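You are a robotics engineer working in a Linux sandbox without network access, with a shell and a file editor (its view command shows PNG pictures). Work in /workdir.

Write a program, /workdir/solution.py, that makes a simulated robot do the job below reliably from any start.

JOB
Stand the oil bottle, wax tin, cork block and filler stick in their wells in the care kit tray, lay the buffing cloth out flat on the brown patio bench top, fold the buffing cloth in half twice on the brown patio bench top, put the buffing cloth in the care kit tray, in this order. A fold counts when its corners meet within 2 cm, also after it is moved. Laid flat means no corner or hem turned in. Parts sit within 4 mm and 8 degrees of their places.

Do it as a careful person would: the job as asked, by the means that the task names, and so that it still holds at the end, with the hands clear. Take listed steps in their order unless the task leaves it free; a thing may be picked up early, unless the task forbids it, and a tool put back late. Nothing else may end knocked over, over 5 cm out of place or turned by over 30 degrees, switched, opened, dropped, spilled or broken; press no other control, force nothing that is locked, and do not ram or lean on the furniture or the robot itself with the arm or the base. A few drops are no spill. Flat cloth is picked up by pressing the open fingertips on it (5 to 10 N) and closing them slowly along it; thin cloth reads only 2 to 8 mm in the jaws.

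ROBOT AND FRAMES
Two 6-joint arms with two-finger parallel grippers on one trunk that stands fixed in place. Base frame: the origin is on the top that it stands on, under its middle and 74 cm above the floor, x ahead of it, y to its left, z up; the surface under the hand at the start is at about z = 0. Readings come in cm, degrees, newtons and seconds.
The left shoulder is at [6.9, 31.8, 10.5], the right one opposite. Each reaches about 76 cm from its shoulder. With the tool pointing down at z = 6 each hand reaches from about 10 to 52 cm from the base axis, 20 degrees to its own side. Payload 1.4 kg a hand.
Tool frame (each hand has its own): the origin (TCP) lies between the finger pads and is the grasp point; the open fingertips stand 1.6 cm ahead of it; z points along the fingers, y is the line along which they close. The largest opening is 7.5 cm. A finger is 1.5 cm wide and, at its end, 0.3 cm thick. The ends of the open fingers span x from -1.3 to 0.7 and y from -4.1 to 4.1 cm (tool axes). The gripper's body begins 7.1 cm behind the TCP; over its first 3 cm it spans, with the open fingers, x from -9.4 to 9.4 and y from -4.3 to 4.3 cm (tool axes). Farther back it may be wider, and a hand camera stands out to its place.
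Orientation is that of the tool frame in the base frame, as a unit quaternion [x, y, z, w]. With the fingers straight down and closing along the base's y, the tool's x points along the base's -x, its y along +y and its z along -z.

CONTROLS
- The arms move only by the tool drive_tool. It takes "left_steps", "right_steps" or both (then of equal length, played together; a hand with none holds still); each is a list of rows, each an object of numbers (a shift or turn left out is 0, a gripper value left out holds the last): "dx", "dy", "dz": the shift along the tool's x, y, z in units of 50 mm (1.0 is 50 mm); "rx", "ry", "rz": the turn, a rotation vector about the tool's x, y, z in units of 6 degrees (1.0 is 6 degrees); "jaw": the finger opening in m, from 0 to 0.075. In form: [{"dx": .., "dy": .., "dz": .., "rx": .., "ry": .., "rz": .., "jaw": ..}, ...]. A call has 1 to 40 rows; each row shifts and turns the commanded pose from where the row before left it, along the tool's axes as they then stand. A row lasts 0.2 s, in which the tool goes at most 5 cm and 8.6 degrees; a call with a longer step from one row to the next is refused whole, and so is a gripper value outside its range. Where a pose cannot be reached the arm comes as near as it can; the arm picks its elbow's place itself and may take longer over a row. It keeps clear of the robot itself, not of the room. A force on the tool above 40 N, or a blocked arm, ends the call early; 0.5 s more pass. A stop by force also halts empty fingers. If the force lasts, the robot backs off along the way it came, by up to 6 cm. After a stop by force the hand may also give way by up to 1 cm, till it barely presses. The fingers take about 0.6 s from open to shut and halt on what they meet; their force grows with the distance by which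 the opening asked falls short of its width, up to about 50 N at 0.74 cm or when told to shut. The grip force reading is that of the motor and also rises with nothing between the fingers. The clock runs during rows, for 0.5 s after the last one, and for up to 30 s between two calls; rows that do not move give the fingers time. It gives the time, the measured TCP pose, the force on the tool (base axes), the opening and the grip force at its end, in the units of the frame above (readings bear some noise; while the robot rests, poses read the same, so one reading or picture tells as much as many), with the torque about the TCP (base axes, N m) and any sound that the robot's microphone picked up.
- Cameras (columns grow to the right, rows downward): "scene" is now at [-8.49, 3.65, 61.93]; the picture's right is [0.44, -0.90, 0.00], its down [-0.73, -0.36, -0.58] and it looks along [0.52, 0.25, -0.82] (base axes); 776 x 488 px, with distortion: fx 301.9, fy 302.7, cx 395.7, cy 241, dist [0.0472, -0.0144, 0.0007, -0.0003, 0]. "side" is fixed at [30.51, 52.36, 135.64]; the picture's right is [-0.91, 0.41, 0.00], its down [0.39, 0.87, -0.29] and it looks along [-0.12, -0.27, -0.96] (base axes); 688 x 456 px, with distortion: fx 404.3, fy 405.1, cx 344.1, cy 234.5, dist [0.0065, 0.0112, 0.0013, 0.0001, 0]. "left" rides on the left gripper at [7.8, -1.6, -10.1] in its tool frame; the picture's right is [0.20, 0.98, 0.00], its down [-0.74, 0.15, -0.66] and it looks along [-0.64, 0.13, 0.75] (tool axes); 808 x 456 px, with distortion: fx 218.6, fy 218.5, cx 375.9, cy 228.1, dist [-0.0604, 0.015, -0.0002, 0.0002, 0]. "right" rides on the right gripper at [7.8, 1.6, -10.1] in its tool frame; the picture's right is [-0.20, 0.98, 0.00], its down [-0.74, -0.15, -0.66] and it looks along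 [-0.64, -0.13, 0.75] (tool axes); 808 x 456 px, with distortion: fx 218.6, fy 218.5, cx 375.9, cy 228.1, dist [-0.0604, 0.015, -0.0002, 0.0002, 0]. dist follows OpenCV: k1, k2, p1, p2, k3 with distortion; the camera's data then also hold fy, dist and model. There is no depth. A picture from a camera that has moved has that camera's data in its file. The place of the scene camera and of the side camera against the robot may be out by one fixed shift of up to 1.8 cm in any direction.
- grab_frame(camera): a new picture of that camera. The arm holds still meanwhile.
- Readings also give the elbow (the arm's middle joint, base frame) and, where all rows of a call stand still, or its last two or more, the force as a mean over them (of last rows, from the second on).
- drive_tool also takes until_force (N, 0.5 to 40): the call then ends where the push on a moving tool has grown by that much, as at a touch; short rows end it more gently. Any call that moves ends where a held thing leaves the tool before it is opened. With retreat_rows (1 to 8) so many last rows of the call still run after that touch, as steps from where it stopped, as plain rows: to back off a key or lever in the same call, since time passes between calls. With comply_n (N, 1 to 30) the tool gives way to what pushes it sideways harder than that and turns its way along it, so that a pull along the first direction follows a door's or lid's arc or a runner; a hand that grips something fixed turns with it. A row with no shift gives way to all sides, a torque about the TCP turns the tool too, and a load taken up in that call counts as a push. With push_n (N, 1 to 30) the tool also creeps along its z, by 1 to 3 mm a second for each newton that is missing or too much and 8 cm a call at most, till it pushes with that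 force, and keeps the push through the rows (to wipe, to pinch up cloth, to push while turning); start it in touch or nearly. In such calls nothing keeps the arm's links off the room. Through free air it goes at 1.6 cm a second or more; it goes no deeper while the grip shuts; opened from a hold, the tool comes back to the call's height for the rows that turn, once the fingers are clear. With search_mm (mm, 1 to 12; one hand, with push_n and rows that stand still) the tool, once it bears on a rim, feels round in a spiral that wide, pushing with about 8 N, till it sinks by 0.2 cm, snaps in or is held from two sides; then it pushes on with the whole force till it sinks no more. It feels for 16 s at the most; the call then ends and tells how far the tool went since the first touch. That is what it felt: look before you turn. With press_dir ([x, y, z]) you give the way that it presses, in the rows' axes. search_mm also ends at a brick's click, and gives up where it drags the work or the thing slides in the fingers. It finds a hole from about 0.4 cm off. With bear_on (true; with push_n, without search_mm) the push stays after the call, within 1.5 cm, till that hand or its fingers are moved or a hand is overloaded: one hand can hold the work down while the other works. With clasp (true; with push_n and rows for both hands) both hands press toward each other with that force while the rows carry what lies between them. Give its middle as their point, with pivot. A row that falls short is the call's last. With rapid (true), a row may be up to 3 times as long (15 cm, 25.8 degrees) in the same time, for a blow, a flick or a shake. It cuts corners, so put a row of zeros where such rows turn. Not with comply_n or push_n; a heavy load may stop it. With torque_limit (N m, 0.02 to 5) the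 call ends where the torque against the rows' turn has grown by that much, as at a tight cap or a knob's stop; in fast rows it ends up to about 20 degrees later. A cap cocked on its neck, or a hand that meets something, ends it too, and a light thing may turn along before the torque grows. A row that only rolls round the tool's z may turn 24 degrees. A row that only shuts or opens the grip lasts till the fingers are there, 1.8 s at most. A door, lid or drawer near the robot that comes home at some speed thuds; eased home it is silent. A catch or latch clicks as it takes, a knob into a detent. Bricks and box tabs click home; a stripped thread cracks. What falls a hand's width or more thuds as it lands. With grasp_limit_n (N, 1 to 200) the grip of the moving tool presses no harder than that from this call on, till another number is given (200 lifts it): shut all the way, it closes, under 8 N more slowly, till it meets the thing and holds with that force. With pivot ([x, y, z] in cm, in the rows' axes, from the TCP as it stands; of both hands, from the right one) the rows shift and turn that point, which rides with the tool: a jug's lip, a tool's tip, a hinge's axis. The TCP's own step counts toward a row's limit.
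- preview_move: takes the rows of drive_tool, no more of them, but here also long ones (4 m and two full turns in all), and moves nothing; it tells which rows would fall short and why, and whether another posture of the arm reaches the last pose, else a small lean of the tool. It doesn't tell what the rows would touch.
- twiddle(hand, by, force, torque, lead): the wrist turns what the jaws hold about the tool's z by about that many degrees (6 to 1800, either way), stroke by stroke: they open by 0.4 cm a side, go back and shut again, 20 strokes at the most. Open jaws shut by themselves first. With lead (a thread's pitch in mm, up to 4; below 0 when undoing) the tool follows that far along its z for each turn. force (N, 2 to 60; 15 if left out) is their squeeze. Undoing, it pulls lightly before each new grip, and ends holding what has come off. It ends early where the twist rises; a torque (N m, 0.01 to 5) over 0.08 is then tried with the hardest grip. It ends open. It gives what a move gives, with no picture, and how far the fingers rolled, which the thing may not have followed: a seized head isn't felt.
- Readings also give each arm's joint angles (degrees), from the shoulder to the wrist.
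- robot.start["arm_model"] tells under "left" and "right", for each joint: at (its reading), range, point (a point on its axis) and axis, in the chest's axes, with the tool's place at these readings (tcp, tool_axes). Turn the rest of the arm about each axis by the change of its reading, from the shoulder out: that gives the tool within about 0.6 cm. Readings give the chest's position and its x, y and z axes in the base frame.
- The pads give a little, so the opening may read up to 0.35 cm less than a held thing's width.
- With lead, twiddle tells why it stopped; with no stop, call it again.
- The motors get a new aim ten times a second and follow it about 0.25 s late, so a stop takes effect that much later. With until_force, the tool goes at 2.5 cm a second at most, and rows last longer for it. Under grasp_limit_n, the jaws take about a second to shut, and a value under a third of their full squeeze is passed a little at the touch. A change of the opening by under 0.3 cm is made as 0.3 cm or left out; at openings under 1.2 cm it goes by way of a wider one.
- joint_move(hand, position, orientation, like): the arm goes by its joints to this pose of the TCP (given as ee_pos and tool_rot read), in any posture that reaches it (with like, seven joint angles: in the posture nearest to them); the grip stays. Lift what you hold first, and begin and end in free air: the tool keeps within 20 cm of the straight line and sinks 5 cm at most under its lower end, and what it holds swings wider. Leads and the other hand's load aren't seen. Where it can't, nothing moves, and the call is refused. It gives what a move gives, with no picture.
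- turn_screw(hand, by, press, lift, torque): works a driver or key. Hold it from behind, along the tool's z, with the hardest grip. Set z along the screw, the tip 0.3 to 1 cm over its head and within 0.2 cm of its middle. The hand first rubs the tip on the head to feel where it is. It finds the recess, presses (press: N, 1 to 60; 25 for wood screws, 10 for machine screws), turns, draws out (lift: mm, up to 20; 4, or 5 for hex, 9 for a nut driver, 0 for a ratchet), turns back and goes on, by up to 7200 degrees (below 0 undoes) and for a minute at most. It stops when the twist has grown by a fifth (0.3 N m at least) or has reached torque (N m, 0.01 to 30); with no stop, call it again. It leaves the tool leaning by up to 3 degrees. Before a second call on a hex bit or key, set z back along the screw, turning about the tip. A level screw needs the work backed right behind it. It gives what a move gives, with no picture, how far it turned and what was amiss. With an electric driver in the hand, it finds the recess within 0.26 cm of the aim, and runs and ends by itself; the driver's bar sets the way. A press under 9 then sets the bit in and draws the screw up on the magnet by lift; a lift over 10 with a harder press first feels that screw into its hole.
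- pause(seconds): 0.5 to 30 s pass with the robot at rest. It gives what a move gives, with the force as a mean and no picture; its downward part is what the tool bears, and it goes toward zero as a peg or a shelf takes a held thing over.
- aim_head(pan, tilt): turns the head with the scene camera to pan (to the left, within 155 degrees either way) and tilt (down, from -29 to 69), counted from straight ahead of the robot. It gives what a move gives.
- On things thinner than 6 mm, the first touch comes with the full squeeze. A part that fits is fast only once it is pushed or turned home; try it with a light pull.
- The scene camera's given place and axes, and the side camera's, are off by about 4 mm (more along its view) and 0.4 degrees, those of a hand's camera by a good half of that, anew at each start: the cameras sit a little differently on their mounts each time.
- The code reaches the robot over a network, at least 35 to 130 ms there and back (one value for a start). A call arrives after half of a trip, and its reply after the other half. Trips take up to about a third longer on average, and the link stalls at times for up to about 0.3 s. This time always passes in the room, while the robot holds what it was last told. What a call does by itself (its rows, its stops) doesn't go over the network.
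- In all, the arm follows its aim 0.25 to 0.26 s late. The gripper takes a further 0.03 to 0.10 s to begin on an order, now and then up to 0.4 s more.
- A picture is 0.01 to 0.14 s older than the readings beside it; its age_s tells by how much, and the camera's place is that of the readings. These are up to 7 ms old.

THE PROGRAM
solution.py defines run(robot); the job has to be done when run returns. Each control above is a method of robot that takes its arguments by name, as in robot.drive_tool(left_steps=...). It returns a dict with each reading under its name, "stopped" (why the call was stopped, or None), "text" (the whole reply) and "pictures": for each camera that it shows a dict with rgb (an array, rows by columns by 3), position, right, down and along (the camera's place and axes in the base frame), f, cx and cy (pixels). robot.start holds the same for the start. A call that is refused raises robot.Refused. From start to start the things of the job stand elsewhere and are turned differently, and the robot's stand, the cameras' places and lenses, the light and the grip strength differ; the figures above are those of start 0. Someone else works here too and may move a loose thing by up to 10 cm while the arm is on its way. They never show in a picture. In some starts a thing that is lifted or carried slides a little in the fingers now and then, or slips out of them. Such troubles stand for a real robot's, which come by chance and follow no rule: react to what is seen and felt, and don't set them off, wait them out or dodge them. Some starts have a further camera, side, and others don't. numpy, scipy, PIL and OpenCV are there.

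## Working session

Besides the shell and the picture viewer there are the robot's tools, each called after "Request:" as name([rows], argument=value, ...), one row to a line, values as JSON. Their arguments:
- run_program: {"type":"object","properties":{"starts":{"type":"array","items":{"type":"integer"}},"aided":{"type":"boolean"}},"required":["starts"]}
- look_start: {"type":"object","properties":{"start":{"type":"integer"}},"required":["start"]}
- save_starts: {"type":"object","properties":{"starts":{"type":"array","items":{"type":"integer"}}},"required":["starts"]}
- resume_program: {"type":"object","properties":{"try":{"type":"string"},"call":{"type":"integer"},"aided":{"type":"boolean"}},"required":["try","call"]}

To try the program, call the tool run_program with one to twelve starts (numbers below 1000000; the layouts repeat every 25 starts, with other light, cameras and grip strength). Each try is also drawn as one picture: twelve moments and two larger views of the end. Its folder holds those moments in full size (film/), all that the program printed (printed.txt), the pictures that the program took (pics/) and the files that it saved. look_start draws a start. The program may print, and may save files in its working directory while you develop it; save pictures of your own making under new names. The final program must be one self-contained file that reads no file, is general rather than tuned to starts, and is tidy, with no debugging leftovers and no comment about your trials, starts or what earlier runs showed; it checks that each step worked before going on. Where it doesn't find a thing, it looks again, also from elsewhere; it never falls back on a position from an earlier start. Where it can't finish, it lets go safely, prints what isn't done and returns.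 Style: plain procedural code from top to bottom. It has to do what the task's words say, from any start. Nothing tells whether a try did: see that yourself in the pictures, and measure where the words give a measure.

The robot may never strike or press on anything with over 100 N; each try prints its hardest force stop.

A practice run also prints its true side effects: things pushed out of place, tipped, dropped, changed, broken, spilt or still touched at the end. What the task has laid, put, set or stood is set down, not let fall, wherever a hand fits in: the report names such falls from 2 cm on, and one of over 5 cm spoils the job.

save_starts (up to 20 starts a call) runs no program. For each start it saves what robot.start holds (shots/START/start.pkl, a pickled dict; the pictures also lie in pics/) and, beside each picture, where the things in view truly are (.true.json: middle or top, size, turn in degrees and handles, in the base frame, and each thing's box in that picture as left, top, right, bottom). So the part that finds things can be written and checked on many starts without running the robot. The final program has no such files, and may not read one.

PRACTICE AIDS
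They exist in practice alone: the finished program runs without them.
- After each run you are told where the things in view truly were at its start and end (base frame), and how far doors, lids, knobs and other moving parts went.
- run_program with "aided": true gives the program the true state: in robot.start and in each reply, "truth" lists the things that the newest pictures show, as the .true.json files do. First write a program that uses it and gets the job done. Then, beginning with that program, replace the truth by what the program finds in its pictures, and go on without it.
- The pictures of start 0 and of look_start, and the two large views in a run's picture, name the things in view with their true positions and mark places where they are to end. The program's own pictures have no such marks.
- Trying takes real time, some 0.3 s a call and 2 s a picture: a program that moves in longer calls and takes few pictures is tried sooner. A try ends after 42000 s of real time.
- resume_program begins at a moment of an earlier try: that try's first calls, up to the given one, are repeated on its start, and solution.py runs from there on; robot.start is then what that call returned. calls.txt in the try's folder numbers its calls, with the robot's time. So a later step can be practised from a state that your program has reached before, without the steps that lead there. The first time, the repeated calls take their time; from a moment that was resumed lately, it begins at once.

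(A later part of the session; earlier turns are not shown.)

```bash
cd /workdir; mkdir -p dev; cat > dev/list.py <<'E'
import pickle, json, glob, numpy as np, cv2
for s in range(25):
    d=pickle.load(open(f'shots/{s}/start.pkl','rb'))
    th={}
    for f in glob.glob(f'shots/{s}/pics/*.true.json'):
        for t in json.load(open(f))['things']: th[t['name']]=t
    print('---',s,list(d['pictures']),'L',d['left_ee_pos'],'R',d['right_ee_pos'],d['head pan, tilt'], d['pictures']['scene']['rgb'].shape, d['pictures']['scene']['f'], d['pictures']['left']['rgb'].shape, d['pictures']['left']['f'], d['pictures']['scene']['position'])
    for n,t in th.items():
        print('   ',n,{k:v for k,v in t.items() if k not in('name','box','foot_top_z','corners')})
E
python3 dev/list.py
```

```text
--- 0 ['scene', 'right', 'left', 'side'] L [18.66, 63.08, 10.66] R [39.78, -29.36, 12.21] [25.9, 54.7] (488, 776, 3) 301.9 (456, 808, 3) 218.6 [-8.49  3.65 61.93]
    worktop oil bottle {'centre': [53.2, 29.5, 5.2], 'size': [3.9, 3.9, 10.4], 'yaw': -67.0, 'tilt': 0}
    wax tin {'centre': [45.4, -4.7, 1.9], 'size': [5.4, 5.4, 3.8], 'yaw': -56.0, 'tilt': 0}
    cork block {'centre': [54.7, 11.2, 1.9], 'size': [3.6, 5.6, 3.8], 'yaw': -75.0, 'tilt': 0}
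    filler stick {'centre': [42.1, 34.7, 3.4], 'size': [1.8, 1.8, 6.8], 'yaw': 131.0, 'tilt': 0}
    buffing cloth {'centre': [10.1, 65.9, 2.1], 'top_z': 7.3, 'own_corners': [[22.6, 69.8, 0.1], [10.0, 71.5, 0.1], [-2.6, 70.9, 0.1], [6.6, 54.9, 0.1]], 'lies_open': 0.23}
    brown patio bench top {'top': [27.0, -15.0, 0.0], 'size': [118.0, 68.0], 'yaw': -90.0}
    care kit tray {'top': [28.6, 17.0, 0.6], 'size': [24.0, 23.6], 'yaw': -90.0}
--- 1 ['scene', 'right', 'left', 'side'] L [39.73, 29.32, 11.43] R [39.89, -29.37, 12.16] [24.1, 58.1] (488, 776, 3) 355.0 (456, 808, 3) 218.6 [-8.79  3.22 61.45]
    worktop oil bottle {'centre': [59.1, 11.1, 5.2], 'size': [3.9, 3.9, 10.4], 'yaw': -168.0, 'tilt': 0}
    wax tin {'centre': [54.7, -4.2, 1.9], 'size': [5.4, 5.4, 3.8], 'yaw': 46.0, 'tilt': 0}
    cork block {'centre': [46.4, 34.6, 1.9], 'size': [3.6, 5.6, 3.8], 'yaw': -96.0, 'tilt': 0}
    filler stick {'centre': [58.2, 31.2, 3.4], 'size': [1.8, 1.8, 6.8], 'yaw': 170.0, 'tilt': 0}
    buffing cloth {'centre': [6.2, 59.4, 2.0], 'top_z': 5.9, 'own_corners': [[18.7, 62.2, 0.4], [6.0, 64.0, 0.1], [-6.5, 63.4, 0.1], [1.7, 49.3, 0.1]], 'lies_open': 0.21}
    brown patio bench top {'top': [27.0, -15.0, 0.0], 'size': [118.0, 68.0], 'yaw': -90.0}
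    care kit tray {'centre': [32.5, 17.0, 1.8], 'size': [25.6, 33.0, 3.6], 'yaw': 90.0, 'tilt': 0}
--- 2 ['scene', 'right', 'left', 'side'] L [18.86, 63.03, 10.69] R [39.89, -29.4, 12.15] [25.2, 60.3] (488, 776, 3) 313.8 (456, 808, 3) 218.6 [-9.15  3.23 61.14]
    worktop oil bottle {'centre': [55.1, 28.2, 5.2], 'size': [3.9, 3.9, 10.4], 'yaw': -165.0, 'tilt': 0}
    wax tin {'centre': [38.1, -0.2, 1.9], 'size': [5.4, 5.4, 3.8], 'yaw': 90.0, 'tilt': 0}
    cork block {'centre': [55.9, 15.9, 1.9], 'size': [3.6, 5.6, 3.8], 'yaw': -34.0, 'tilt': 0}
    filler stick {'centre': [47.9, 39.7, 3.4], 'size': [1.8, 1.8, 6.8], 'yaw': 169.0, 'tilt': 0}
    buffing cloth {'centre': [3.6, 62.9, 2.3], 'top_z': 6.8, 'own_corners': [[15.2, 65.5, 0.2], [3.1, 68.2, 0.1], [-8.2, 65.7, -0.8], [-0.4, 55.2, 0.1]], 'lies_open': 0.18}
    brown patio bench top {'top': [27.0, -15.0, 0.0], 'size': [118.0, 68.0], 'yaw': -90.0}
    care kit tray {'top': [28.6, 17.0, 0.6], 'size': [24.0, 23.6], 'yaw': -90.0}
--- 3 ['scene', 'right', 'left', 'side'] L [39.8, 29.34, 11.27] R [39.81, -29.42, 12.14] [28.1, 49.1] (488, 776, 3) 295.3 (456, 808, 3) 218.6 [-8.02  4.26 62.78]
    worktop oil bottle {'centre': [55.5, 34.7, 5.2], 'size': [3.9, 3.9, 10.4], 'yaw': 19.0, 'tilt': 0}
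    wax tin {'centre': [54.6, 17.0, 1.9], 'size': [5.4, 5.4, 3.8], 'yaw': 84.0, 'tilt': 0}
    cork block {'centre': [43.9, -9.1, 1.9], 'size': [3.6, 5.6, 3.8], 'yaw': 10.0, 'tilt': 0}
    filler stick {'centre': [51.9, 7.6, 3.4], 'size': [1.8, 1.8, 6.8], 'yaw': 30.0, 'tilt': 0}
    buffing cloth {'centre': [12.0, 70.8, 2.0], 'top_z': 6.9, 'own_corners': [[25.5, 74.9, 0.3], [13.2, 75.7, 0.1], [1.7, 78.3, 0.1], [7.1, 63.5, 0.3]], 'lies_open': 0.24}
    brown patio bench top {'top': [27.0, -10.0, 0.0], 'size': [118.0, 68.0], 'yaw': -90.0}
    care kit tray {'centre': [32.5, 22.0, 1.8], 'size': [25.6, 33.0, 3.6], 'yaw': 90.0, 'tilt': 0}
    care kit carton {'centre': [4.5, -56.0, 5.5], 'size': [20.0, 13.0, 11.0], 'yaw': 96.0, 'tilt': 0}
--- 4 ['scene', 'right', 'left', 'side'] L [39.82, 29.33, 11.34] R [39.82, -29.35, 12.21] [24.0, 53.8] (488, 776, 3) 374.9 (456, 808, 3) 218.6 [-8.26  3.44 62.06]
    worktop oil bottle {'centre': [46.5, -9.8, 5.2], 'size': [3.9, 3.9, 10.4], 'yaw': 160.0, 'tilt': 0}
    wax tin {'centre': [53.8, 25.9, 1.9], 'size': [5.4, 5.4, 3.8], 'yaw': -67.0, 'tilt': 0}
    cork block {'centre': [53.7, 37.6, 1.9], 'size': [3.6, 5.6, 3.8], 'yaw': -82.0, 'tilt': 0}
    filler stick {'centre': [37.2, 40.2, 3.4], 'size': [1.8, 1.8, 6.8], 'yaw': 32.0, 'tilt': 0}
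    buffing cloth {'centre': [5.6, 63.0, 1.8], 'top_z': 6.1, 'own_corners': [[18.3, 65.6, 0.3], [6.0, 67.8, 0.1], [-6.3, 68.9, 0.1], [0.5, 50.2, 0.1]], 'lies_open': 0.23}
    brown patio bench top {'top': [27.0, -15.0, 0.0], 'size': [118.0, 68.0], 'yaw': -90.0}
    care kit tray {'centre': [32.5, 17.0, 1.8], 'size': [25.6, 33.0, 3.6], 'yaw': 90.0, 'tilt': 0}
--- 5 ['scene', 'right', 'left', 'side'] L [39.83, 29.3, 11.3] R [39.77, -29.37, 12.12] [25.2, 55.6] (488, 776, 3) 336.5 (456, 808, 3) 218.6 [-8.55  3.5  61.8 ]
    worktop oil bottle {'centre': [50.2, 34.7, 5.2], 'size': [3.9, 3.9, 10.4], 'yaw': 119.0, 'tilt': 0}
    wax tin {'centre': [39.8, -10.5, 1.9], 'size': [5.4, 5.4, 3.8], 'yaw': -20.0, 'tilt': 0}
    cork block {'centre': [54.2, 0.0, 1.9], 'size': [3.6, 5.6, 3.8], 'yaw': 137.0, 'tilt': 0}
    filler stick {'centre': [59.3, 22.9, 3.4], 'size': [1.8, 1.8, 6.8], 'yaw': 0.0, 'tilt': 0}
    buffing cloth {'centre': [9.4, 66.1, 2.1], 'top_z': 6.3, 'own_corners': [[22.5, 68.5, 0.4], [10.2, 70.7, 0.1], [-3.1, 69.0, 0.1], [5.3, 56.1, 0.1]], 'lies_open': 0.2}
    brown patio bench top {'top': [27.0, -15.0, 0.0], 'size': [118.0, 68.0], 'yaw': -90.0}
    care kit tray {'centre': [32.5, 17.0, 1.8], 'size': [25.6, 33.0, 3.6], 'yaw': 90.0, 'tilt': 0}
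--- 6 ['scene', 'right', 'left', 'side'] L [39.8, 29.32, 10.87] R [39.76, -29.35, 12.5] [20.2, 59.7] (488, 776, 3) 312.3 (456, 808, 3) 218.6 [-8.8   2.66 61.24]
    worktop oil bottle {'centre': [33.8, 31.9, 5.2], 'size': [3.9, 3.9, 10.4], 'yaw': 75.0, 'tilt': 0}
    wax tin {'centre': [50.3, 11.6, 1.9], 'size': [5.4, 5.4, 3.8], 'yaw': 68.0, 'tilt': 0}
    cork block {'centre': [42.0, -11.5, 1.9], 'size': [3.6, 5.6, 3.8], 'yaw': 112.0, 'tilt': 0}
    filler stick {'centre': [48.8, 24.8, 3.4], 'size': [1.8, 1.8, 6.8], 'yaw': 80.0, 'tilt': 0}
    buffing cloth {'centre': [7.4, 60.4, 2.1], 'top_z': 6.2, 'own_corners': [[20.1, 64.6, 0.2], [7.4, 65.3, 0.1], [-5.5, 65.3, 0.1], [2.8, 50.8, 0.1]], 'lies_open': 0.21}
    brown patio bench top {'top': [22.0, -20.0, 0.0], 'size': [118.0, 68.0], 'yaw': -90.0}
    care kit tray {'centre': [27.5, 12.0, 1.8], 'size': [25.6, 33.0, 3.6], 'yaw': 90.0, 'tilt': 0}
--- 7 ['scene', 'right', 'left', 'side'] L [18.73, 62.95, 11.71] R [39.82, -29.4, 12.16] [22.4, 53.3] (488, 776, 3) 373.9 (456, 808, 3) 218.6 [-8.1   3.25 62.15]
    worktop oil bottle {'centre': [53.2, 27.9, 5.2], 'size': [3.9, 3.9, 10.4], 'yaw': 9.0, 'tilt': 0}
    wax tin {'centre': [52.4, -5.6, 1.9], 'size': [5.4, 5.4, 3.8], 'yaw': 126.0, 'tilt': 0}
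    cork block {'centre': [53.3, 14.3, 1.9], 'size': [3.6, 5.6, 3.8], 'yaw': -157.0, 'tilt': 0}
    filler stick {'centre': [44.9, 38.1, 3.4], 'size': [1.8, 1.8, 6.8], 'yaw': -67.0, 'tilt': 0}
    buffing cloth {'centre': [13.4, 66.2, 1.8], 'top_z': 7.0, 'own_corners': [[26.0, 69.8, 0.3], [13.4, 71.7, 0.1], [-0.5, 70.2, 0.1], [9.1, 59.8, 0.4]], 'lies_open': 0.25}
    brown patio bench top {'top': [27.0, -15.0, 0.0], 'size': [118.0, 68.0], 'yaw': -90.0}
    care kit tray {'top': [28.6, 17.0, 0.6], 'size': [24.0, 23.6], 'yaw': -90.0}
--- 8 ['scene', 'right', 'left', 'side'] L [39.86, 29.36, 11.69] R [39.8, -29.29, 12.41] [21.2, 56.9] (488, 776, 3) 375.2 (456, 808, 3) 218.6 [-8.48  2.91 61.62]
    worktop oil bottle {'centre': [42.6, 29.3, 5.2], 'size': [3.9, 3.9, 10.4], 'yaw': 31.0, 'tilt': 0}
    wax tin {'centre': [42.1, -13.8, 1.9], 'size': [5.4, 5.4, 3.8], 'yaw': 126.0, 'tilt': 0}
    cork block {'centre': [50.9, 5.6, 1.9], 'size': [3.6, 5.6, 3.8], 'yaw': 99.0, 'tilt': 0}
    filler stick {'centre': [49.2, 17.9, 3.4], 'size': [1.8, 1.8, 6.8], 'yaw': 178.0, 'tilt': 0}
    buffing cloth {'centre': [1.6, 58.6, 2.2], 'top_z': 6.4, 'own_corners': [[14.3, 62.4, 0.4], [2.4, 64.9, 0.1], [-9.1, 63.7, 0.1], [-3.6, 49.6, 0.1]], 'lies_open': 0.21}
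    brown patio bench top {'top': [22.0, -20.0, 0.0], 'size': [118.0, 68.0], 'yaw': -90.0}
    care kit tray {'centre': [27.5, 12.0, 1.8], 'size': [25.6, 33.0, 3.6], 'yaw': 90.0, 'tilt': 0}
--- 9 ['scene', 'right', 'left', 'side'] L [39.82, 29.35, 11.33] R [39.86, -29.38, 12.13] [18.8, 53.1] (488, 776, 3) 324.2 (456, 808, 3) 218.6 [-7.89  2.75 62.17]
    worktop oil bottle {'centre': [54.4, 25.4, 5.2], 'size': [3.9, 3.9, 10.4], 'yaw': -25.0, 'tilt': 0}
    wax tin {'centre': [54.9, 18.1, 1.9], 'size': [5.4, 5.4, 3.8], 'yaw': 95.0, 'tilt': 0}
    cork block {'centre': [43.8, -7.7, 1.9], 'size': [3.6, 5.6, 3.8], 'yaw': 152.0, 'tilt': 0}
    filler stick {'centre': [58.6, 31.2, 3.4], 'size': [1.8, 1.8, 6.8], 'yaw': -152.0, 'tilt': 0}
    buffing cloth {'centre': [13.7, 60.1, 1.9], 'top_z': 6.8, 'own_corners': [[26.6, 63.6, 0.1], [14.1, 66.2, 0.1], [3.9, 66.8, 0.1], [7.7, 51.4, 0.2]], 'lies_open': 0.22}
    brown patio bench top {'top': [27.0, -15.0, 0.0], 'size': [118.0, 68.0], 'yaw': -90.0}
    care kit tray {'centre': [32.5, 17.0, 1.8], 'size': [25.6, 33.0, 3.6], 'yaw': 90.0, 'tilt': 0}
--- 10 ['scene', 'right', 'left', 'side'] L [39.86, 29.37, 10.78] R [39.84, -29.3, 12.13] [25.1, 54.9] (488, 776, 3) 319.6 (456, 808, 3) 218.6 [-8.45  3.54 61.91]
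    worktop oil bottle {'centre': [50.5, 35.7, 5.2], 'size': [3.9, 3.9, 10.4], 'yaw': 106.0, 'tilt': 0}
    wax tin {'centre': [56.0, -1.6, 1.9], 'size': [5.4, 5.4, 3.8], 'yaw': 92.0, 'tilt': 0}
    cork block {'centre': [55.9, 16.3, 1.9], 'size': [3.6, 5.6, 3.8], 'yaw': -67.0, 'tilt': 0}
    filler stick {'centre': [42.9, -7.3, 3.4], 'size': [1.8, 1.8, 6.8], 'yaw': -99.0, 'tilt': 0}
    buffing cloth {'centre': [4.4, 58.5, 1.7], 'top_z': 6.3, 'own_corners': [[16.8, 63.7, 0.2], [4.3, 64.1, 0.1], [-8.8, 61.3, 0.0], [1.4, 50.6, 0.1]], 'lies_open': 0.25}
    brown patio bench top {'top': [27.0, -15.0, 0.0], 'size': [118.0, 68.0], 'yaw': -90.0}
    care kit tray {'centre': [32.5, 17.0, 1.8], 'size': [25.6, 33.0, 3.6], 'yaw': 90.0, 'tilt': 0}
--- 11 ['scene', 'right', 'left', 'side'] L [39.83, 29.39, 11.4] R [39.77, -29.35, 12.24] [19.3, 52.7] (488, 776, 3) 398.6 (456, 808, 3) 218.6 [-7.87  2.84 62.22]
    worktop oil bottle {'centre': [55.0, 28.2, 5.2], 'size': [3.9, 3.9, 10.4], 'yaw': 93.0, 'tilt': 0}
    wax tin {'centre': [56.5, 5.5, 1.9], 'size': [5.4, 5.4, 3.8], 'yaw': 107.0, 'tilt': 0}
    cork block {'centre': [54.4, 16.1, 1.9], 'size': [3.6, 5.6, 3.8], 'yaw': -52.0, 'tilt': 0}
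    filler stick {'centre': [42.1, -14.8, 3.4], 'size': [1.8, 1.8, 6.8], 'yaw': 15.0, 'tilt': 0}
    buffing cloth {'centre': [14.3, 58.5, 2.0], 'top_z': 6.3, 'own_corners': [[25.8, 61.0, 0.5], [13.6, 63.1, 0.1], [2.3, 62.5, 0.1], [9.6, 49.5, 0.1]], 'lies_open': 0.21}
    brown patio bench top {'top': [27.0, -20.0, 0.0], 'size': [118.0, 68.0], 'yaw': -90.0}
    care kit tray {'centre': [32.5, 12.0, 1.8], 'size': [25.6, 33.0, 3.6], 'yaw': 90.0, 'tilt': 0}
--- 12 ['scene', 'right', 'left', 'side'] L [39.85, 29.35, 11.7] R [39.76, -29.28, 12.4] [23.5, 64.0] (488, 776, 3) 310.7 (456, 808, 3) 218.6 [-9.54  2.8  60.68]
    worktop oil bottle {'centre': [54.3, 3.3, 5.2], 'size': [3.9, 3.9, 10.4], 'yaw': -174.0, 'tilt': 0}
    wax tin {'centre': [45.8, -11.7, 1.9], 'size': [5.4, 5.4, 3.8], 'yaw': -175.0, 'tilt': 0}
    cork block {'centre': [49.3, 11.5, 1.9], 'size': [3.6, 5.6, 3.8], 'yaw': -15.0, 'tilt': 0}
    filler stick {'centre': [39.9, -10.2, 3.4], 'size': [1.8, 1.8, 6.8], 'yaw': -111.0, 'tilt': 0}
    buffing cloth {'centre': [0.2, 52.2, 2.1], 'top_z': 6.7, 'own_corners': [[12.3, 54.7, 0.1], [0.3, 57.3, 0.1], [-11.4, 57.5, 0.1], [-6.1, 43.8, 0.2]], 'lies_open': 0.21}
    brown patio bench top {'top': [22.0, -20.0, 0.0], 'size': [118.0, 68.0], 'yaw': -90.0}
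    care kit tray {'centre': [27.5, 12.0, 1.8], 'size': [25.6, 33.0, 3.6], 'yaw': 90.0, 'tilt': 0}
--- 13 ['scene', 'right', 'left', 'side'] L [39.87, 29.34, 11.25] R [39.86, -29.44, 12.13] [22.1, 56.2] (488, 776, 3) 340.0 (456, 808, 3) 218.6 [-8.44  3.07 61.72]
    worktop oil bottle {'centre': [55.0, 20.6, 5.2], 'size': [3.9, 3.9, 10.4], 'yaw': 121.0, 'tilt': 0}
    wax tin {'centre': [57.1, 2.3, 1.9], 'size': [5.4, 5.4, 3.8], 'yaw': 141.0, 'tilt': 0}
    cork block {'centre': [47.6, -9.1, 1.9], 'size': [3.6, 5.6, 3.8], 'yaw': 57.0, 'tilt': 0}
    filler stick {'centre': [42.6, 36.3, 3.4], 'size': [1.8, 1.8, 6.8], 'yaw': 29.0, 'tilt': 0}
    buffing cloth {'centre': [14.4, 60.8, 2.2], 'top_z': 6.6, 'own_corners': [[27.1, 65.3, 0.2], [14.0, 65.6, 0.1], [1.5, 63.8, 0.2], [10.2, 53.0, 0.1]], 'lies_open': 0.2}
    brown patio bench top {'top': [27.0, -15.0, 0.0], 'size': [118.0, 68.0], 'yaw': -90.0}
    care kit tray {'centre': [32.5, 17.0, 1.8], 'size': [25.6, 33.0, 3.6], 'yaw': 90.0, 'tilt': 0}
--- 14 ['scene', 'right', 'left', 'side'] L [18.69, 63.02, 9.95] R [39.77, -29.38, 12.07] [28.0, 49.1] (488, 776, 3) 392.9 (456, 808, 3) 218.6 [-8.01  4.24 62.78]
    worktop oil bottle {'centre': [55.1, 39.3, 5.2], 'size': [3.9, 3.9, 10.4], 'yaw': -79.0, 'tilt': 0}
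    wax tin {'centre': [50.0, -11.7, 1.9], 'size': [5.4, 5.4, 3.8], 'yaw': -146.0, 'tilt': 0}
    cork block {'centre': [53.9, 28.9, 1.9], 'size': [3.6, 5.6, 3.8], 'yaw': 158.0, 'tilt': 0}
    filler stick {'centre': [54.1, 21.7, 3.4], 'size': [1.8, 1.8, 6.8], 'yaw': -180.0, 'tilt': 0}
    buffing cloth {'centre': [3.9, 57.7, 2.0], 'top_z': 6.5, 'own_corners': [[17.3, 60.3, 0.1], [4.2, 62.1, 0.1], [-8.4, 63.5, 0.1], [0.4, 49.6, 0.1]], 'lies_open': 0.21}
    brown patio bench top {'top': [27.0, -15.0, 0.0], 'size': [118.0, 68.0], 'yaw': -90.0}
    care kit tray {'top': [28.6, 17.0, 0.6], 'size': [24.0, 23.6], 'yaw': -90.0}
--- 15 ['scene', 'right', 'left', 'side'] L [39.79, 29.36, 12.09] R [39.75, -29.35, 12.1] [27.5, 57.4] (488, 776, 3) 395.1 (456, 808, 3) 218.6 [-8.91  3.69 61.54]
    worktop oil bottle {'centre': [53.3, 17.5, 5.2], 'size': [3.9, 3.9, 10.4], 'yaw': 167.0, 'tilt': 0}
    wax tin {'centre': [60.2, 29.5, 1.9], 'size': [5.4, 5.4, 3.8], 'yaw': -121.0, 'tilt': 0}
    cork block {'centre': [54.7, -10.0, 1.9], 'size': [3.6, 5.6, 3.8], 'yaw': 130.0, 'tilt': 0}
    filler stick {'centre': [46.7, -6.7, 3.4], 'size': [1.8, 1.8, 6.8], 'yaw': -79.0, 'tilt': 0}
    buffing cloth {'centre': [8.0, 64.9, 1.9], 'top_z': 6.0, 'own_corners': [[20.4, 67.6, 0.6], [8.2, 70.4, 0.1], [-4.0, 70.7, 0.1], [2.9, 55.6, 0.1]], 'lies_open': 0.23}
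    brown patio bench top {'top': [27.0, -15.0, 0.0], 'size': [118.0, 68.0], 'yaw': -90.0}
    care kit tray {'centre': [32.5, 17.0, 1.8], 'size': [25.6, 33.0, 3.6], 'yaw': 90.0, 'tilt': 0}
--- 16 ['scene', 'right', 'left', 'side'] L [39.7, 29.32, 11.31] R [39.88, -29.39, 12.16] [25.5, 49.5] (488, 776, 3) 353.3 (456, 808, 3) 218.6 [-7.88  3.87 62.72]
    worktop oil bottle {'centre': [56.7, 10.5, 5.2], 'size': [3.9, 3.9, 10.4], 'yaw': -87.0, 'tilt': 0}
    wax tin {'centre': [54.4, -0.2, 1.9], 'size': [5.4, 5.4, 3.8], 'yaw': -94.0, 'tilt': 0}
    cork block {'centre': [39.0, 37.7, 1.9], 'size': [3.6, 5.6, 3.8], 'yaw': 78.0, 'tilt': 0}
    filler stick {'centre': [52.5, 29.7, 3.4], 'size': [1.8, 1.8, 6.8], 'yaw': -128.0, 'tilt': 0}
    buffing cloth {'centre': [7.5, 63.5, 2.1], 'top_z': 7.2, 'own_corners': [[19.2, 67.2, 0.1], [7.0, 69.5, 0.1], [-3.2, 69.6, 0.3], [3.3, 54.6, 0.2]], 'lies_open': 0.23}
    brown patio bench top {'top': [27.0, -15.0, 0.0], 'size': [118.0, 68.0], 'yaw': -90.0}
    care kit tray {'centre': [32.5, 17.0, 1.8], 'size': [25.6, 33.0, 3.6], 'yaw': 90.0, 'tilt': 0}
--- 17 ['scene', 'right', 'left', 'side'] L [39.77, 29.26, 11.3] R [39.82, -29.48, 12.18] [24.3, 58.9] (488, 776, 3) 293.3 (456, 808, 3) 218.6 [-8.91  3.2  61.33]
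    worktop oil bottle {'centre': [53.0, 7.0, 5.2], 'size': [3.9, 3.9, 10.4], 'yaw': 17.0, 'tilt': 0}
    wax tin {'centre': [49.4, -9.6, 1.9], 'size': [5.4, 5.4, 3.8], 'yaw': -6.0, 'tilt': 0}
    cork block {'centre': [55.1, 34.9, 1.9], 'size': [3.6, 5.6, 3.8], 'yaw': -23.0, 'tilt': 0}
    filler stick {'centre': [55.4, 12.6, 3.4], 'size': [1.8, 1.8, 6.8], 'yaw': -171.0, 'tilt': 0}
    buffing cloth {'centre': [13.7, 58.0, 1.8], 'top_z': 6.7, 'own_corners': [[26.6, 61.2, 0.2], [13.4, 62.3, 0.1], [-0.1, 62.5, 0.1], [9.2, 49.5, 0.1]], 'lies_open': 0.25}
    brown patio bench top {'top': [27.0, -15.0, 0.0], 'size': [118.0, 68.0], 'yaw': -90.0}
    care kit tray {'centre': [32.5, 17.0, 1.8], 'size': [25.6, 33.0, 3.6], 'yaw': 90.0, 'tilt': 0}
--- 18 ['scene', 'right', 'left', 'side'] L [39.86, 29.4, 11.33] R [39.71, -29.4, 12.15] [25.0, 58.0] (488, 776, 3) 346.0 (456, 808, 3) 218.6 [-8.83  3.34 61.47]
    worktop oil bottle {'centre': [46.6, 41.5, 5.2], 'size': [3.9, 3.9, 10.4], 'yaw': -126.0, 'tilt': 0}
    wax tin {'centre': [55.8, -4.1, 1.9], 'size': [5.4, 5.4, 3.8], 'yaw': 173.0, 'tilt': 0}
    cork block {'centre': [55.3, 19.3, 1.9], 'size': [3.6, 5.6, 3.8], 'yaw': 88.0, 'tilt': 0}
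    filler stick {'centre': [54.3, 26.3, 3.4], 'size': [1.8, 1.8, 6.8], 'yaw': -56.0, 'tilt': 0}
    buffing cloth {'centre': [11.4, 66.7, 2.1], 'top_z': 6.8, 'own_corners': [[24.1, 68.9, 0.2], [11.5, 72.3, 0.1], [2.1, 74.6, 0.1], [5.4, 58.4, 0.1]], 'lies_open': 0.21}
    brown patio bench top {'top': [27.0, -10.0, 0.0], 'size': [118.0, 68.0], 'yaw': -90.0}
    care kit tray {'centre': [32.5, 22.0, 1.8], 'size': [25.6, 33.0, 3.6], 'yaw': 90.0, 'tilt': 0}
    care kit carton {'centre': [4.5, -56.0, 5.5], 'size': [20.0, 13.0, 11.0], 'yaw': 96.0, 'tilt': 0}
--- 19 ['scene', 'right', 'left', 'side'] L [39.72, 29.4, 11.13] R [39.84, -29.36, 12.13] [25.8, 59.1] (488, 776, 3) 395.1 (456, 808, 3) 218.6 [-9.02  3.37 61.31]
    worktop oil bottle {'centre': [45.1, 33.7, 5.2], 'size': [3.9, 3.9, 10.4], 'yaw': -167.0, 'tilt': 0}
    wax tin {'centre': [54.1, -2.0, 1.9], 'size': [5.4, 5.4, 3.8], 'yaw': 5.0, 'tilt': 0}
    cork block {'centre': [53.9, 11.1, 1.9], 'size': [3.6, 5.6, 3.8], 'yaw': -116.0, 'tilt': 0}
    filler stick {'centre': [56.9, 19.7, 3.4], 'size': [1.8, 1.8, 6.8], 'yaw': -114.0, 'tilt': 0}
    buffing cloth {'centre': [7.1, 63.3, 2.0], 'top_z': 6.4, 'own_corners': [[18.7, 68.1, 0.2], [5.1, 68.9, 0.1], [-4.9, 68.3, 0.1], [2.0, 54.2, 0.1]], 'lies_open': 0.22}
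    brown patio bench top {'top': [27.0, -15.0, 0.0], 'size': [118.0, 68.0], 'yaw': -90.0}
    care kit tray {'centre': [32.5, 17.0, 1.8], 'size': [25.6, 33.0, 3.6], 'yaw': 90.0, 'tilt': 0}
--- 20 ['scene', 'right', 'left', 'side'] L [18.73, 62.99, 10.78] R [39.83, -29.32, 12.21] [30.5, 49.2] (488, 776, 3) 369.2 (456, 808, 3) 218.6 [-8.23  4.58 62.75]
    worktop oil bottle {'centre': [54.9, 27.0, 5.2], 'size': [3.9, 3.9, 10.4], 'yaw': 121.0, 'tilt': 0}
    wax tin {'centre': [54.9, 17.5, 1.9], 'size': [5.4, 5.4, 3.8], 'yaw': 81.0, 'tilt': 0}
    cork block {'centre': [48.0, -3.4, 1.9], 'size': [3.6, 5.6, 3.8], 'yaw': -108.0, 'tilt': 0}
    filler stick {'centre': [48.5, 38.5, 3.4], 'size': [1.8, 1.8, 6.8], 'yaw': -23.0, 'tilt': 0}
    buffing cloth {'centre': [6.5, 66.5, 2.2], 'top_z': 6.9, 'own_corners': [[18.7, 67.6, 0.4], [6.1, 70.8, 0.1], [-6.8, 70.0, 0.1], [5.2, 55.6, 0.1]], 'lies_open': 0.2}
    brown patio bench top {'top': [27.0, -10.0, 0.0], 'size': [118.0, 68.0], 'yaw': -90.0}
    care kit tray {'centre': [32.5, 22.0, 1.8], 'size': [25.6, 33.0, 3.6], 'yaw': 90.0, 'tilt': 0}
    care kit carton {'centre': [4.5, -56.0, 5.5], 'size': [20.0, 13.0, 11.0], 'yaw': 96.0, 'tilt': 0}
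--- 21 ['scene', 'right', 'left', 'side'] L [39.77, 29.29, 11.47] R [39.7, -29.43, 12.24] [22.9, 57.1] (488, 776, 3) 311.7 (456, 808, 3) 218.6 [-8.61  3.13 61.58]
    worktop oil bottle {'centre': [52.4, 38.5, 5.2], 'size': [3.9, 3.9, 10.4], 'yaw': -26.0, 'tilt': 0}
    wax tin {'centre': [58.3, 8.0, 1.9], 'size': [5.4, 5.4, 3.8], 'yaw': -71.0, 'tilt': 0}
    cork block {'centre': [56.2, 18.0, 1.9], 'size': [3.6, 5.6, 3.8], 'yaw': 177.0, 'tilt': 0}
    filler stick {'centre': [44.3, 40.6, 3.4], 'size': [1.8, 1.8, 6.8], 'yaw': -152.0, 'tilt': 0}
    buffing cloth {'centre': [3.2, 60.0, 2.0], 'top_z': 6.4, 'own_corners': [[16.9, 63.7, 0.3], [3.6, 64.4, 0.1], [-10.0, 63.0, -1.0], [-1.7, 50.4, 0.1]], 'lies_open': 0.24}
    brown patio bench top {'top': [27.0, -15.0, 0.0], 'size': [118.0, 68.0], 'yaw': -90.0}
    care kit tray {'centre': [32.5, 17.0, 1.8], 'size': [25.6, 33.0, 3.6], 'yaw': 90.0, 'tilt': 0}
--- 22 ['scene', 'right', 'left', 'side'] L [39.72, 29.4, 11.29] R [39.83, -29.39, 12.13] [22.1, 59.9] (488, 776, 3) 381.9 (456, 808, 3) 218.6 [-8.92  2.88 61.2 ]
    worktop oil bottle {'centre': [53.5, 17.8, 5.2], 'size': [3.9, 3.9, 10.4], 'yaw': -59.0, 'tilt': 0}
    wax tin {'centre': [46.8, -4.3, 1.9], 'size': [5.4, 5.4, 3.8], 'yaw': 91.0, 'tilt': 0}
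    cork block {'centre': [54.1, 30.3, 1.9], 'size': [3.6, 5.6, 3.8], 'yaw': -54.0, 'tilt': 0}
    filler stick {'centre': [48.9, -14.4, 3.4], 'size': [1.8, 1.8, 6.8], 'yaw': -143.0, 'tilt': 0}
    buffing cloth {'centre': [12.6, 64.3, 1.9], 'top_z': 5.7, 'own_corners': [[24.9, 67.2, 0.3], [12.5, 69.4, 0.1], [0.4, 66.0, 0.1], [8.5, 54.2, 0.2]], 'lies_open': 0.21}
    brown patio bench top {'top': [27.0, -15.0, 0.0], 'size': [118.0, 68.0], 'yaw': -90.0}
    care kit tray {'centre': [32.5, 17.0, 1.8], 'size': [25.6, 33.0, 3.6], 'yaw': 90.0, 'tilt': 0}
--- 23 ['scene', 'right', 'left', 'side'] L [18.68, 62.9, 10.69] R [39.82, -29.45, 12.13] [21.6, 54.8] (488, 776, 3) 351.4 (456, 808, 3) 218.6 [-8.25  3.07 61.92]
    worktop oil bottle {'centre': [56.2, 26.8, 5.2], 'size': [3.9, 3.9, 10.4], 'yaw': 71.0, 'tilt': 0}
    wax tin {'centre': [47.1, -12.1, 1.9], 'size': [5.4, 5.4, 3.8], 'yaw': 107.0, 'tilt': 0}
    cork block {'centre': [56.1, 3.4, 1.9], 'size': [3.6, 5.6, 3.8], 'yaw': -117.0, 'tilt': 0}
    filler stick {'centre': [54.0, 31.9, 3.4], 'size': [1.8, 1.8, 6.8], 'yaw': 68.0, 'tilt': 0}
    buffing cloth {'centre': [14.9, 65.5, 2.0], 'top_z': 7.1, 'own_corners': [[26.7, 67.2, 0.3], [15.8, 70.1, 0.1], [1.7, 70.9, 0.1], [11.6, 57.3, 0.3]], 'lies_open': 0.22}
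    brown patio bench top {'top': [27.0, -15.0, 0.0], 'size': [118.0, 68.0], 'yaw': -90.0}
    care kit tray {'top': [28.6, 17.0, 0.6], 'size': [24.0, 23.6], 'yaw': -90.0}
--- 24 ['scene', 'right', 'left', 'side'] L [18.85, 63.12, 10.71] R [39.83, -29.31, 12.14] [22.8, 53.8] (488, 776, 3) 287.3 (456, 808, 3) 218.6 [-8.18  3.28 62.07]
    worktop oil bottle {'centre': [54.7, 29.2, 5.2], 'size': [3.9, 3.9, 10.4], 'yaw': -97.0, 'tilt': 0}
    wax tin {'centre': [45.8, -1.0, 1.9], 'size': [5.4, 5.4, 3.8], 'yaw': -179.0, 'tilt': 0}
    cork block {'centre': [54.8, 21.9, 1.9], 'size': [3.6, 5.6, 3.8], 'yaw': -2.0, 'tilt': 0}
    filler stick {'centre': [47.0, 41.5, 3.4], 'size': [1.8, 1.8, 6.8], 'yaw': 55.0, 'tilt': 0}
    buffing cloth {'centre': [11.0, 64.0, 1.9], 'top_z': 6.7, 'own_corners': [[24.6, 66.7, 0.4], [12.7, 69.8, 0.1], [1.0, 72.3, 0.1], [6.3, 52.1, 0.1]], 'lies_open': 0.24}
    brown patio bench top {'top': [27.0, -15.0, 0.0], 'size': [118.0, 68.0], 'yaw': -90.0}
    care kit tray {'top': [28.6, 17.0, 0.6], 'size': [24.0, 23.6], 'yaw': -90.0}
```

```bash
cd /workdir; cat > dev/mont.py <<'E'
import sys, cv2, numpy as np
def mont(files,cols,scale,out,labels=None):
    ims=[cv2.imread(f) if isinstance(f,str) else f for f in files]
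    ims=[cv2.resize(i,None,fx=scale,fy=scale,interpolation=cv2.INTER_AREA if scale<1 else cv2.INTER_CUBIC) for i in ims]
    h=max(i.shape[0] for i in ims); w=max(i.shape[1] for i in ims)
    rows=(len(ims)+cols-1)//cols
    o=np.zeros((rows*h,cols*w,3),np.uint8)
    for k,i in enumerate(ims):
        r,c=divmod(k,cols); o[r*h:r*h+i.shape[0],c*w:c*w+i.shape[1]]=i
        lab=labels[k] if labels else (files[k].split('/')[-1] if isinstance(files[k],str) else str(k))
        cv2.putText(o,str(lab),(c*w+3,r*h+14),0,0.45,(0,0,0),3);cv2.putText(o,str(lab),(c*w+3,r*h+14),0,0.45,(0,255,255),1)
    cv2.imwrite(out,o)
if __name__=='__main__':
    mont(sys.argv[4:],int(sys.argv[2]),float(sys.argv[3]),sys.argv[1])
E
python3 dev/mont.py dev/m1.png 3 0.8 shots/{1,3,6,11,12,14,15,19,20}/pics/000_scene.png;  python3 dev/mont.py dev/m2.png 3 0.85 shots/{1,3,6,11,12,14,15,19,20}/pics/000_side.png
```

```text
(no output)
```

View /workdir/dev/m1.png

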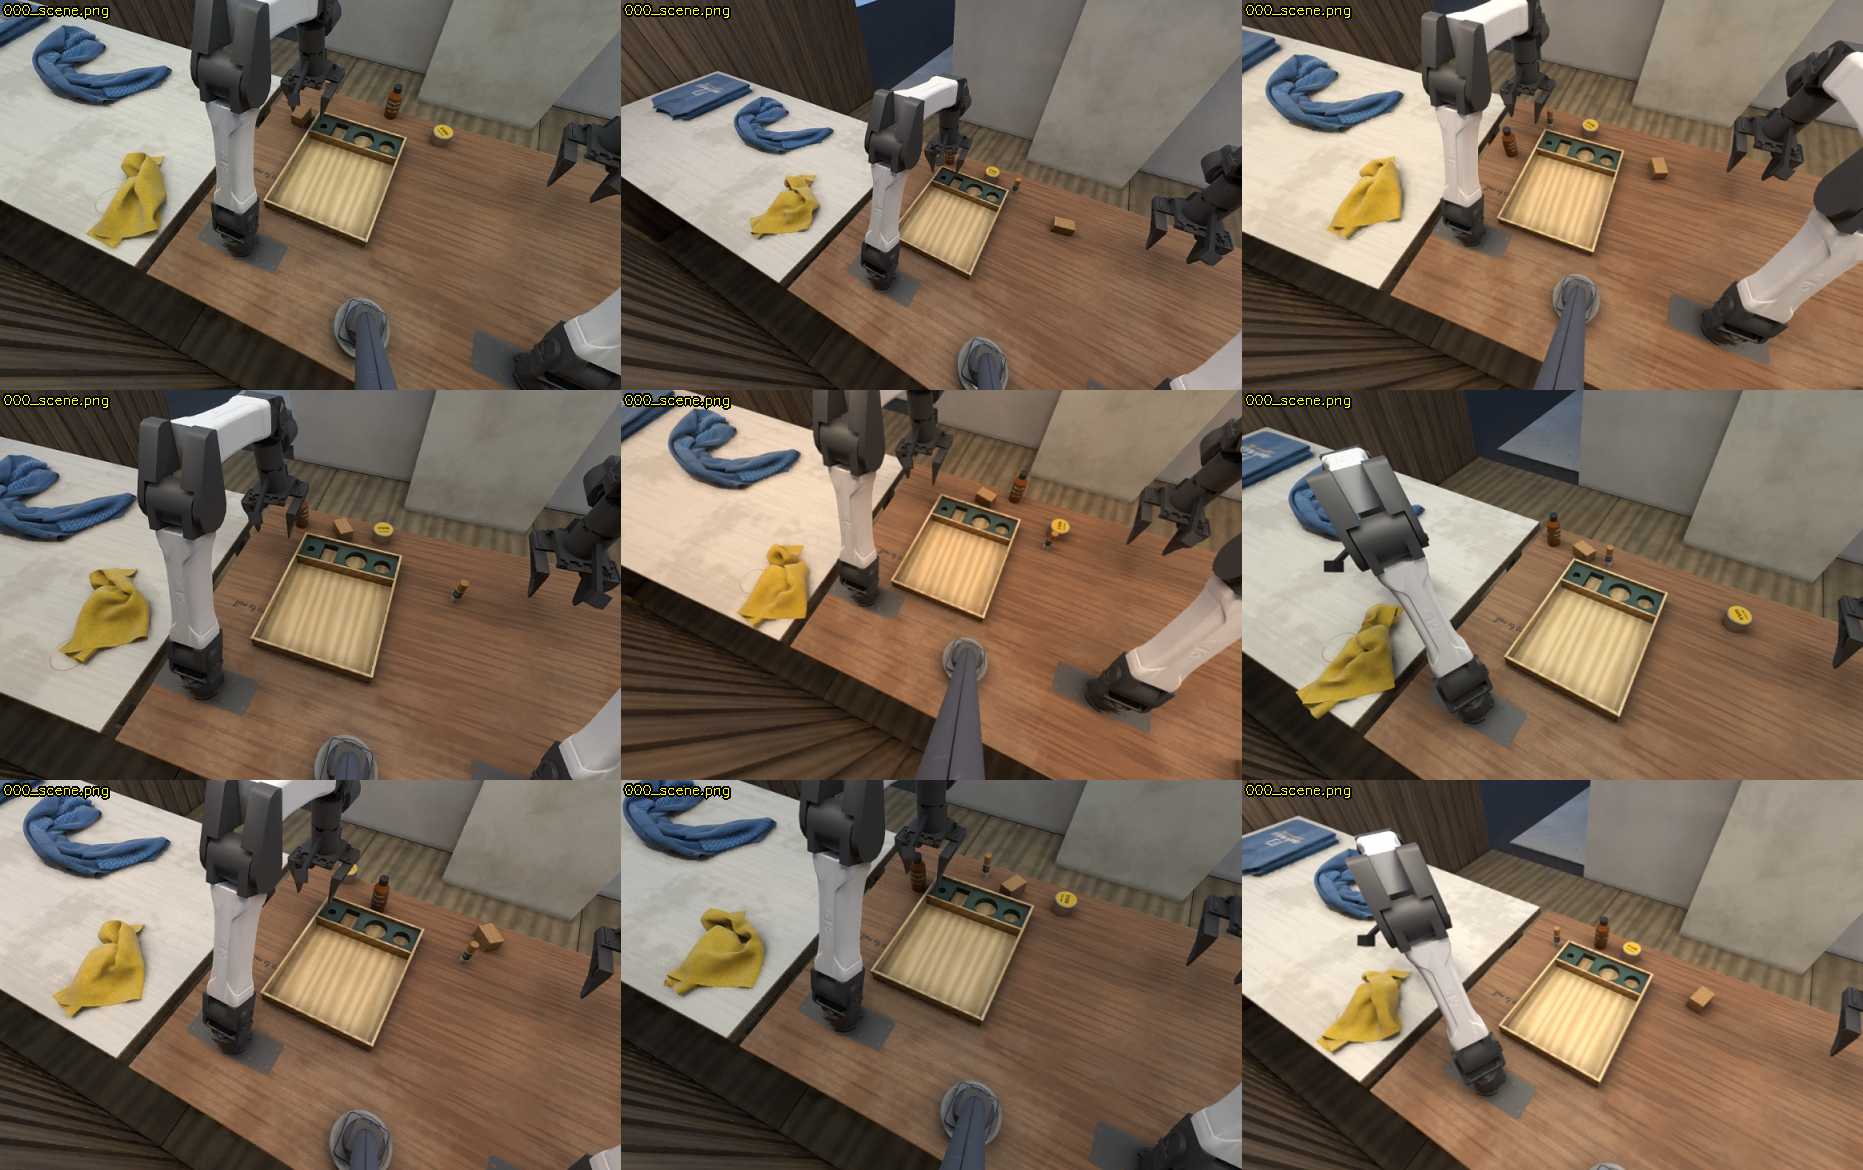

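View /workdir/dev/m2.png

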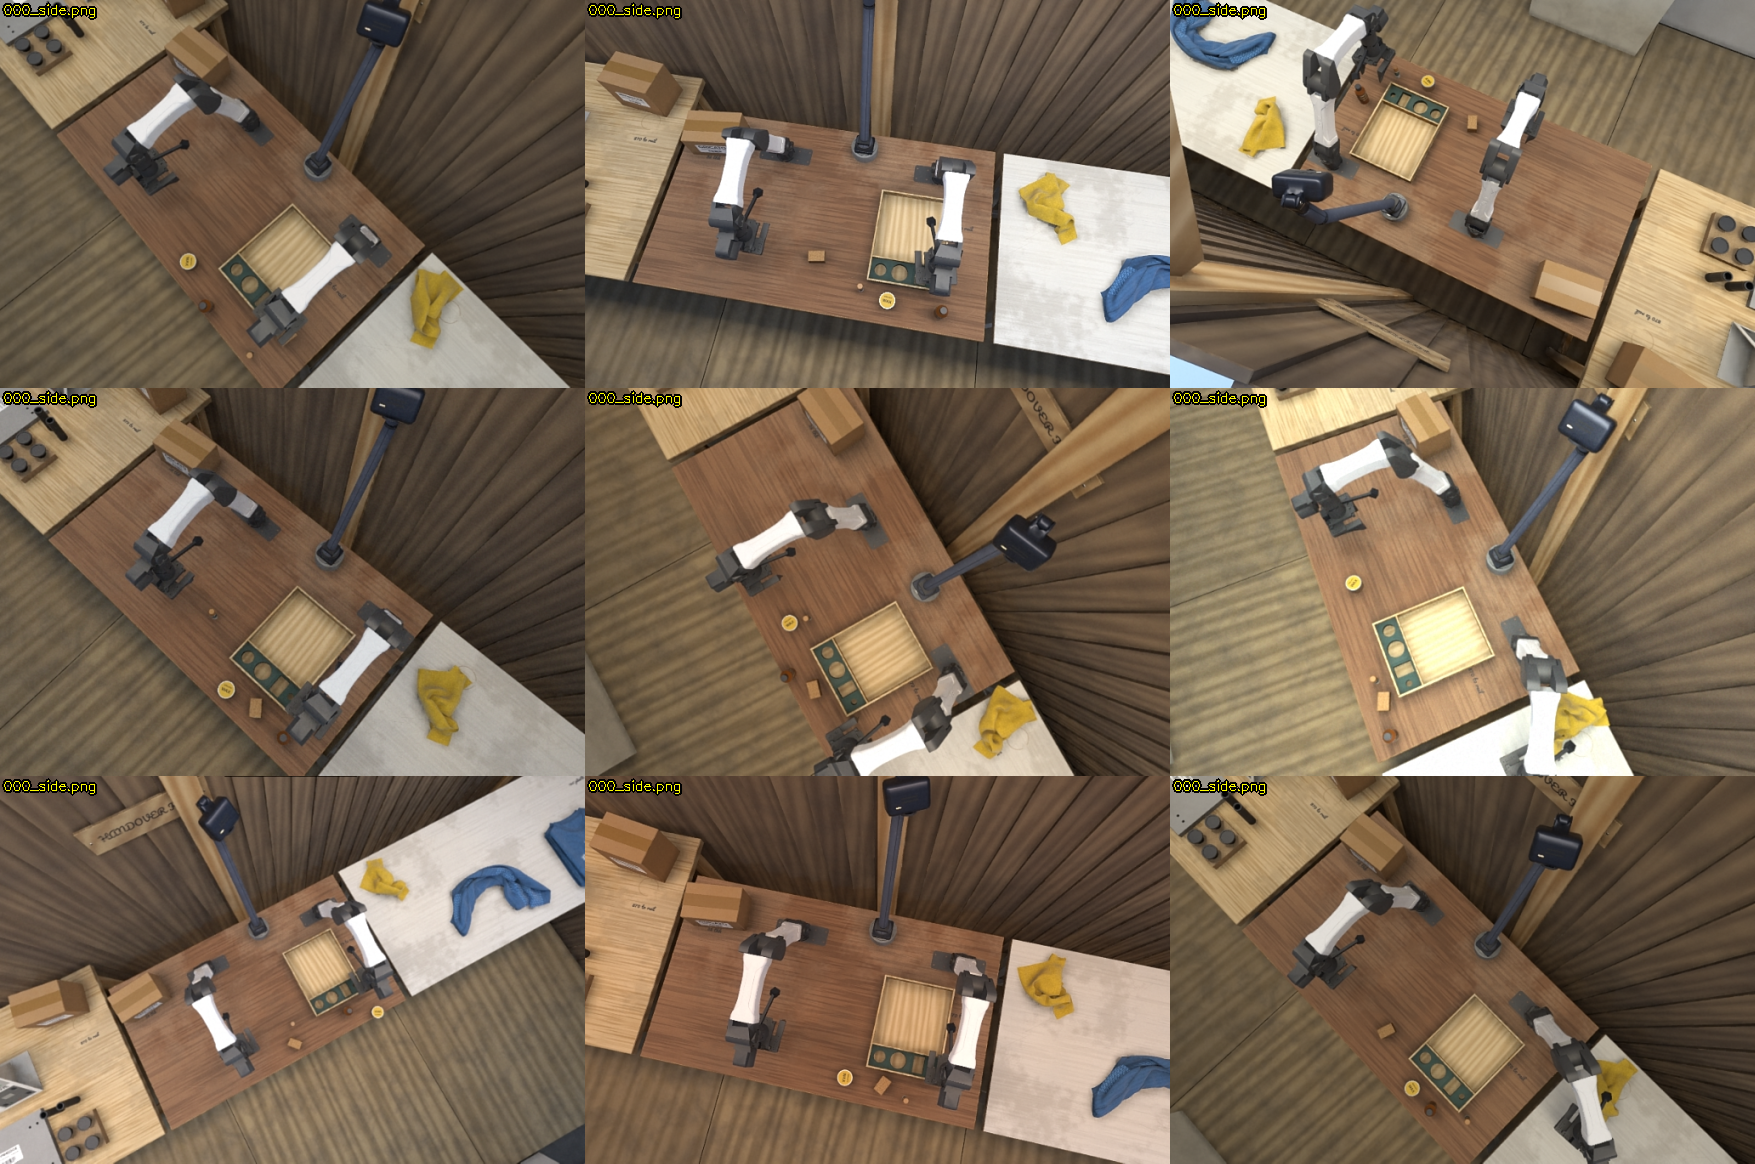

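```bash
cd /workdir; cat > solution.py <<'E'
import numpy as np, os, time, sys
from scipy.spatial.transform import Rotation as Rot

def pose(r,h): return np.array(r[h+'_ee_pos'],float), Rot.from_quat(r[h+'_tool_rot'])
def down(yaw): return Rot.from_euler('z',yaw,degrees=True)*Rot.from_quat([0,1,0,0])
def rows(p0,R0,p1,R1,step=3.0,turn=6.0):
    rv=(R0.inv()*R1).as_rotvec()
    n=int(max(1,np.ceil(np.linalg.norm(p1-p0)/step),np.ceil(np.degrees(np.linalg.norm(rv))/turn)))
    out=[];R=R0
    for i in range(n):
        d=R.inv().apply((p1-p0)/n)/5; w=np.degrees(rv/n)/6
        out.append(dict(dx=d[0],dy=d[1],dz=d[2],rx=w[0],ry=w[1],rz=w[2]))
        R=R*Rot.from_rotvec(rv/n)
    return out
def show(tag,r,h='left'):
    p,R=pose(r,h)
    print(tag,'t',r['time'],p,np.round((R*down(0).inv()).as_rotvec(degrees=True),2),r[h+'_force'],r[h+'_joint angles'],r['stopped'],list(r['pictures']), round(time.time()-T0,1))
def run(robot):
    global T0
    T0=time.time()
    print(os.getcwd(), sys.version, [a for a in dir(robot) if not a.startswith('_')])
    r=robot.start; show('start',r)
    for i in range(3):
        r=robot.drive_tool(left_steps=[{}]*2); show('zero',r)
    print(r['text']); print({k:v for k,v in r.items() if k not in('pictures','text')})
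    for i in range(3):
        r=robot.drive_tool(left_steps=[{'dz':-0.4}]); show('up2',r)
    for i in range(4):
        r=robot.drive_tool(left_steps=[{'dx':0.04}]); show('back.2',r)
    for i in range(4):
        r=robot.drive_tool(left_steps=[{'dx':-0.04}]); show('fwd.2',r)
    p,R=pose(r,'left')
    r=robot.drive_tool(left_steps=rows(p,R,np.array([42,17,16.]),down(0))); show('goto',r)
    r=robot.grab_frame(camera='left'); show('grab',r)
    print(r['text'])
    p,R=pose(r,'left')
    r=robot.drive_tool(left_steps=rows(p,R,np.array([42,17,8.]),down(0))); show('goto',r)
    r=robot.grab_frame(camera='left'); show('grab',r)
    p,R=pose(r,'left')
    r=robot.drive_tool(left_steps=rows(p,R,np.array([42,17,22.]),down(0))); show('goto',r)
    r=robot.joint_move(hand='left',position=[14,58,20],orientation=list(down(60).as_quat())); show('jm',r)
    r=robot.grab_frame(camera='left'); show('grab',r)
    r=robot.aim_head(pan=0,tilt=55); print(r['text'])
    r=robot.grab_frame(camera='scene')
    r=robot.preview_move(left_steps=[{'dx':-12}]); print(r)
E
```

```text
(no output)
```

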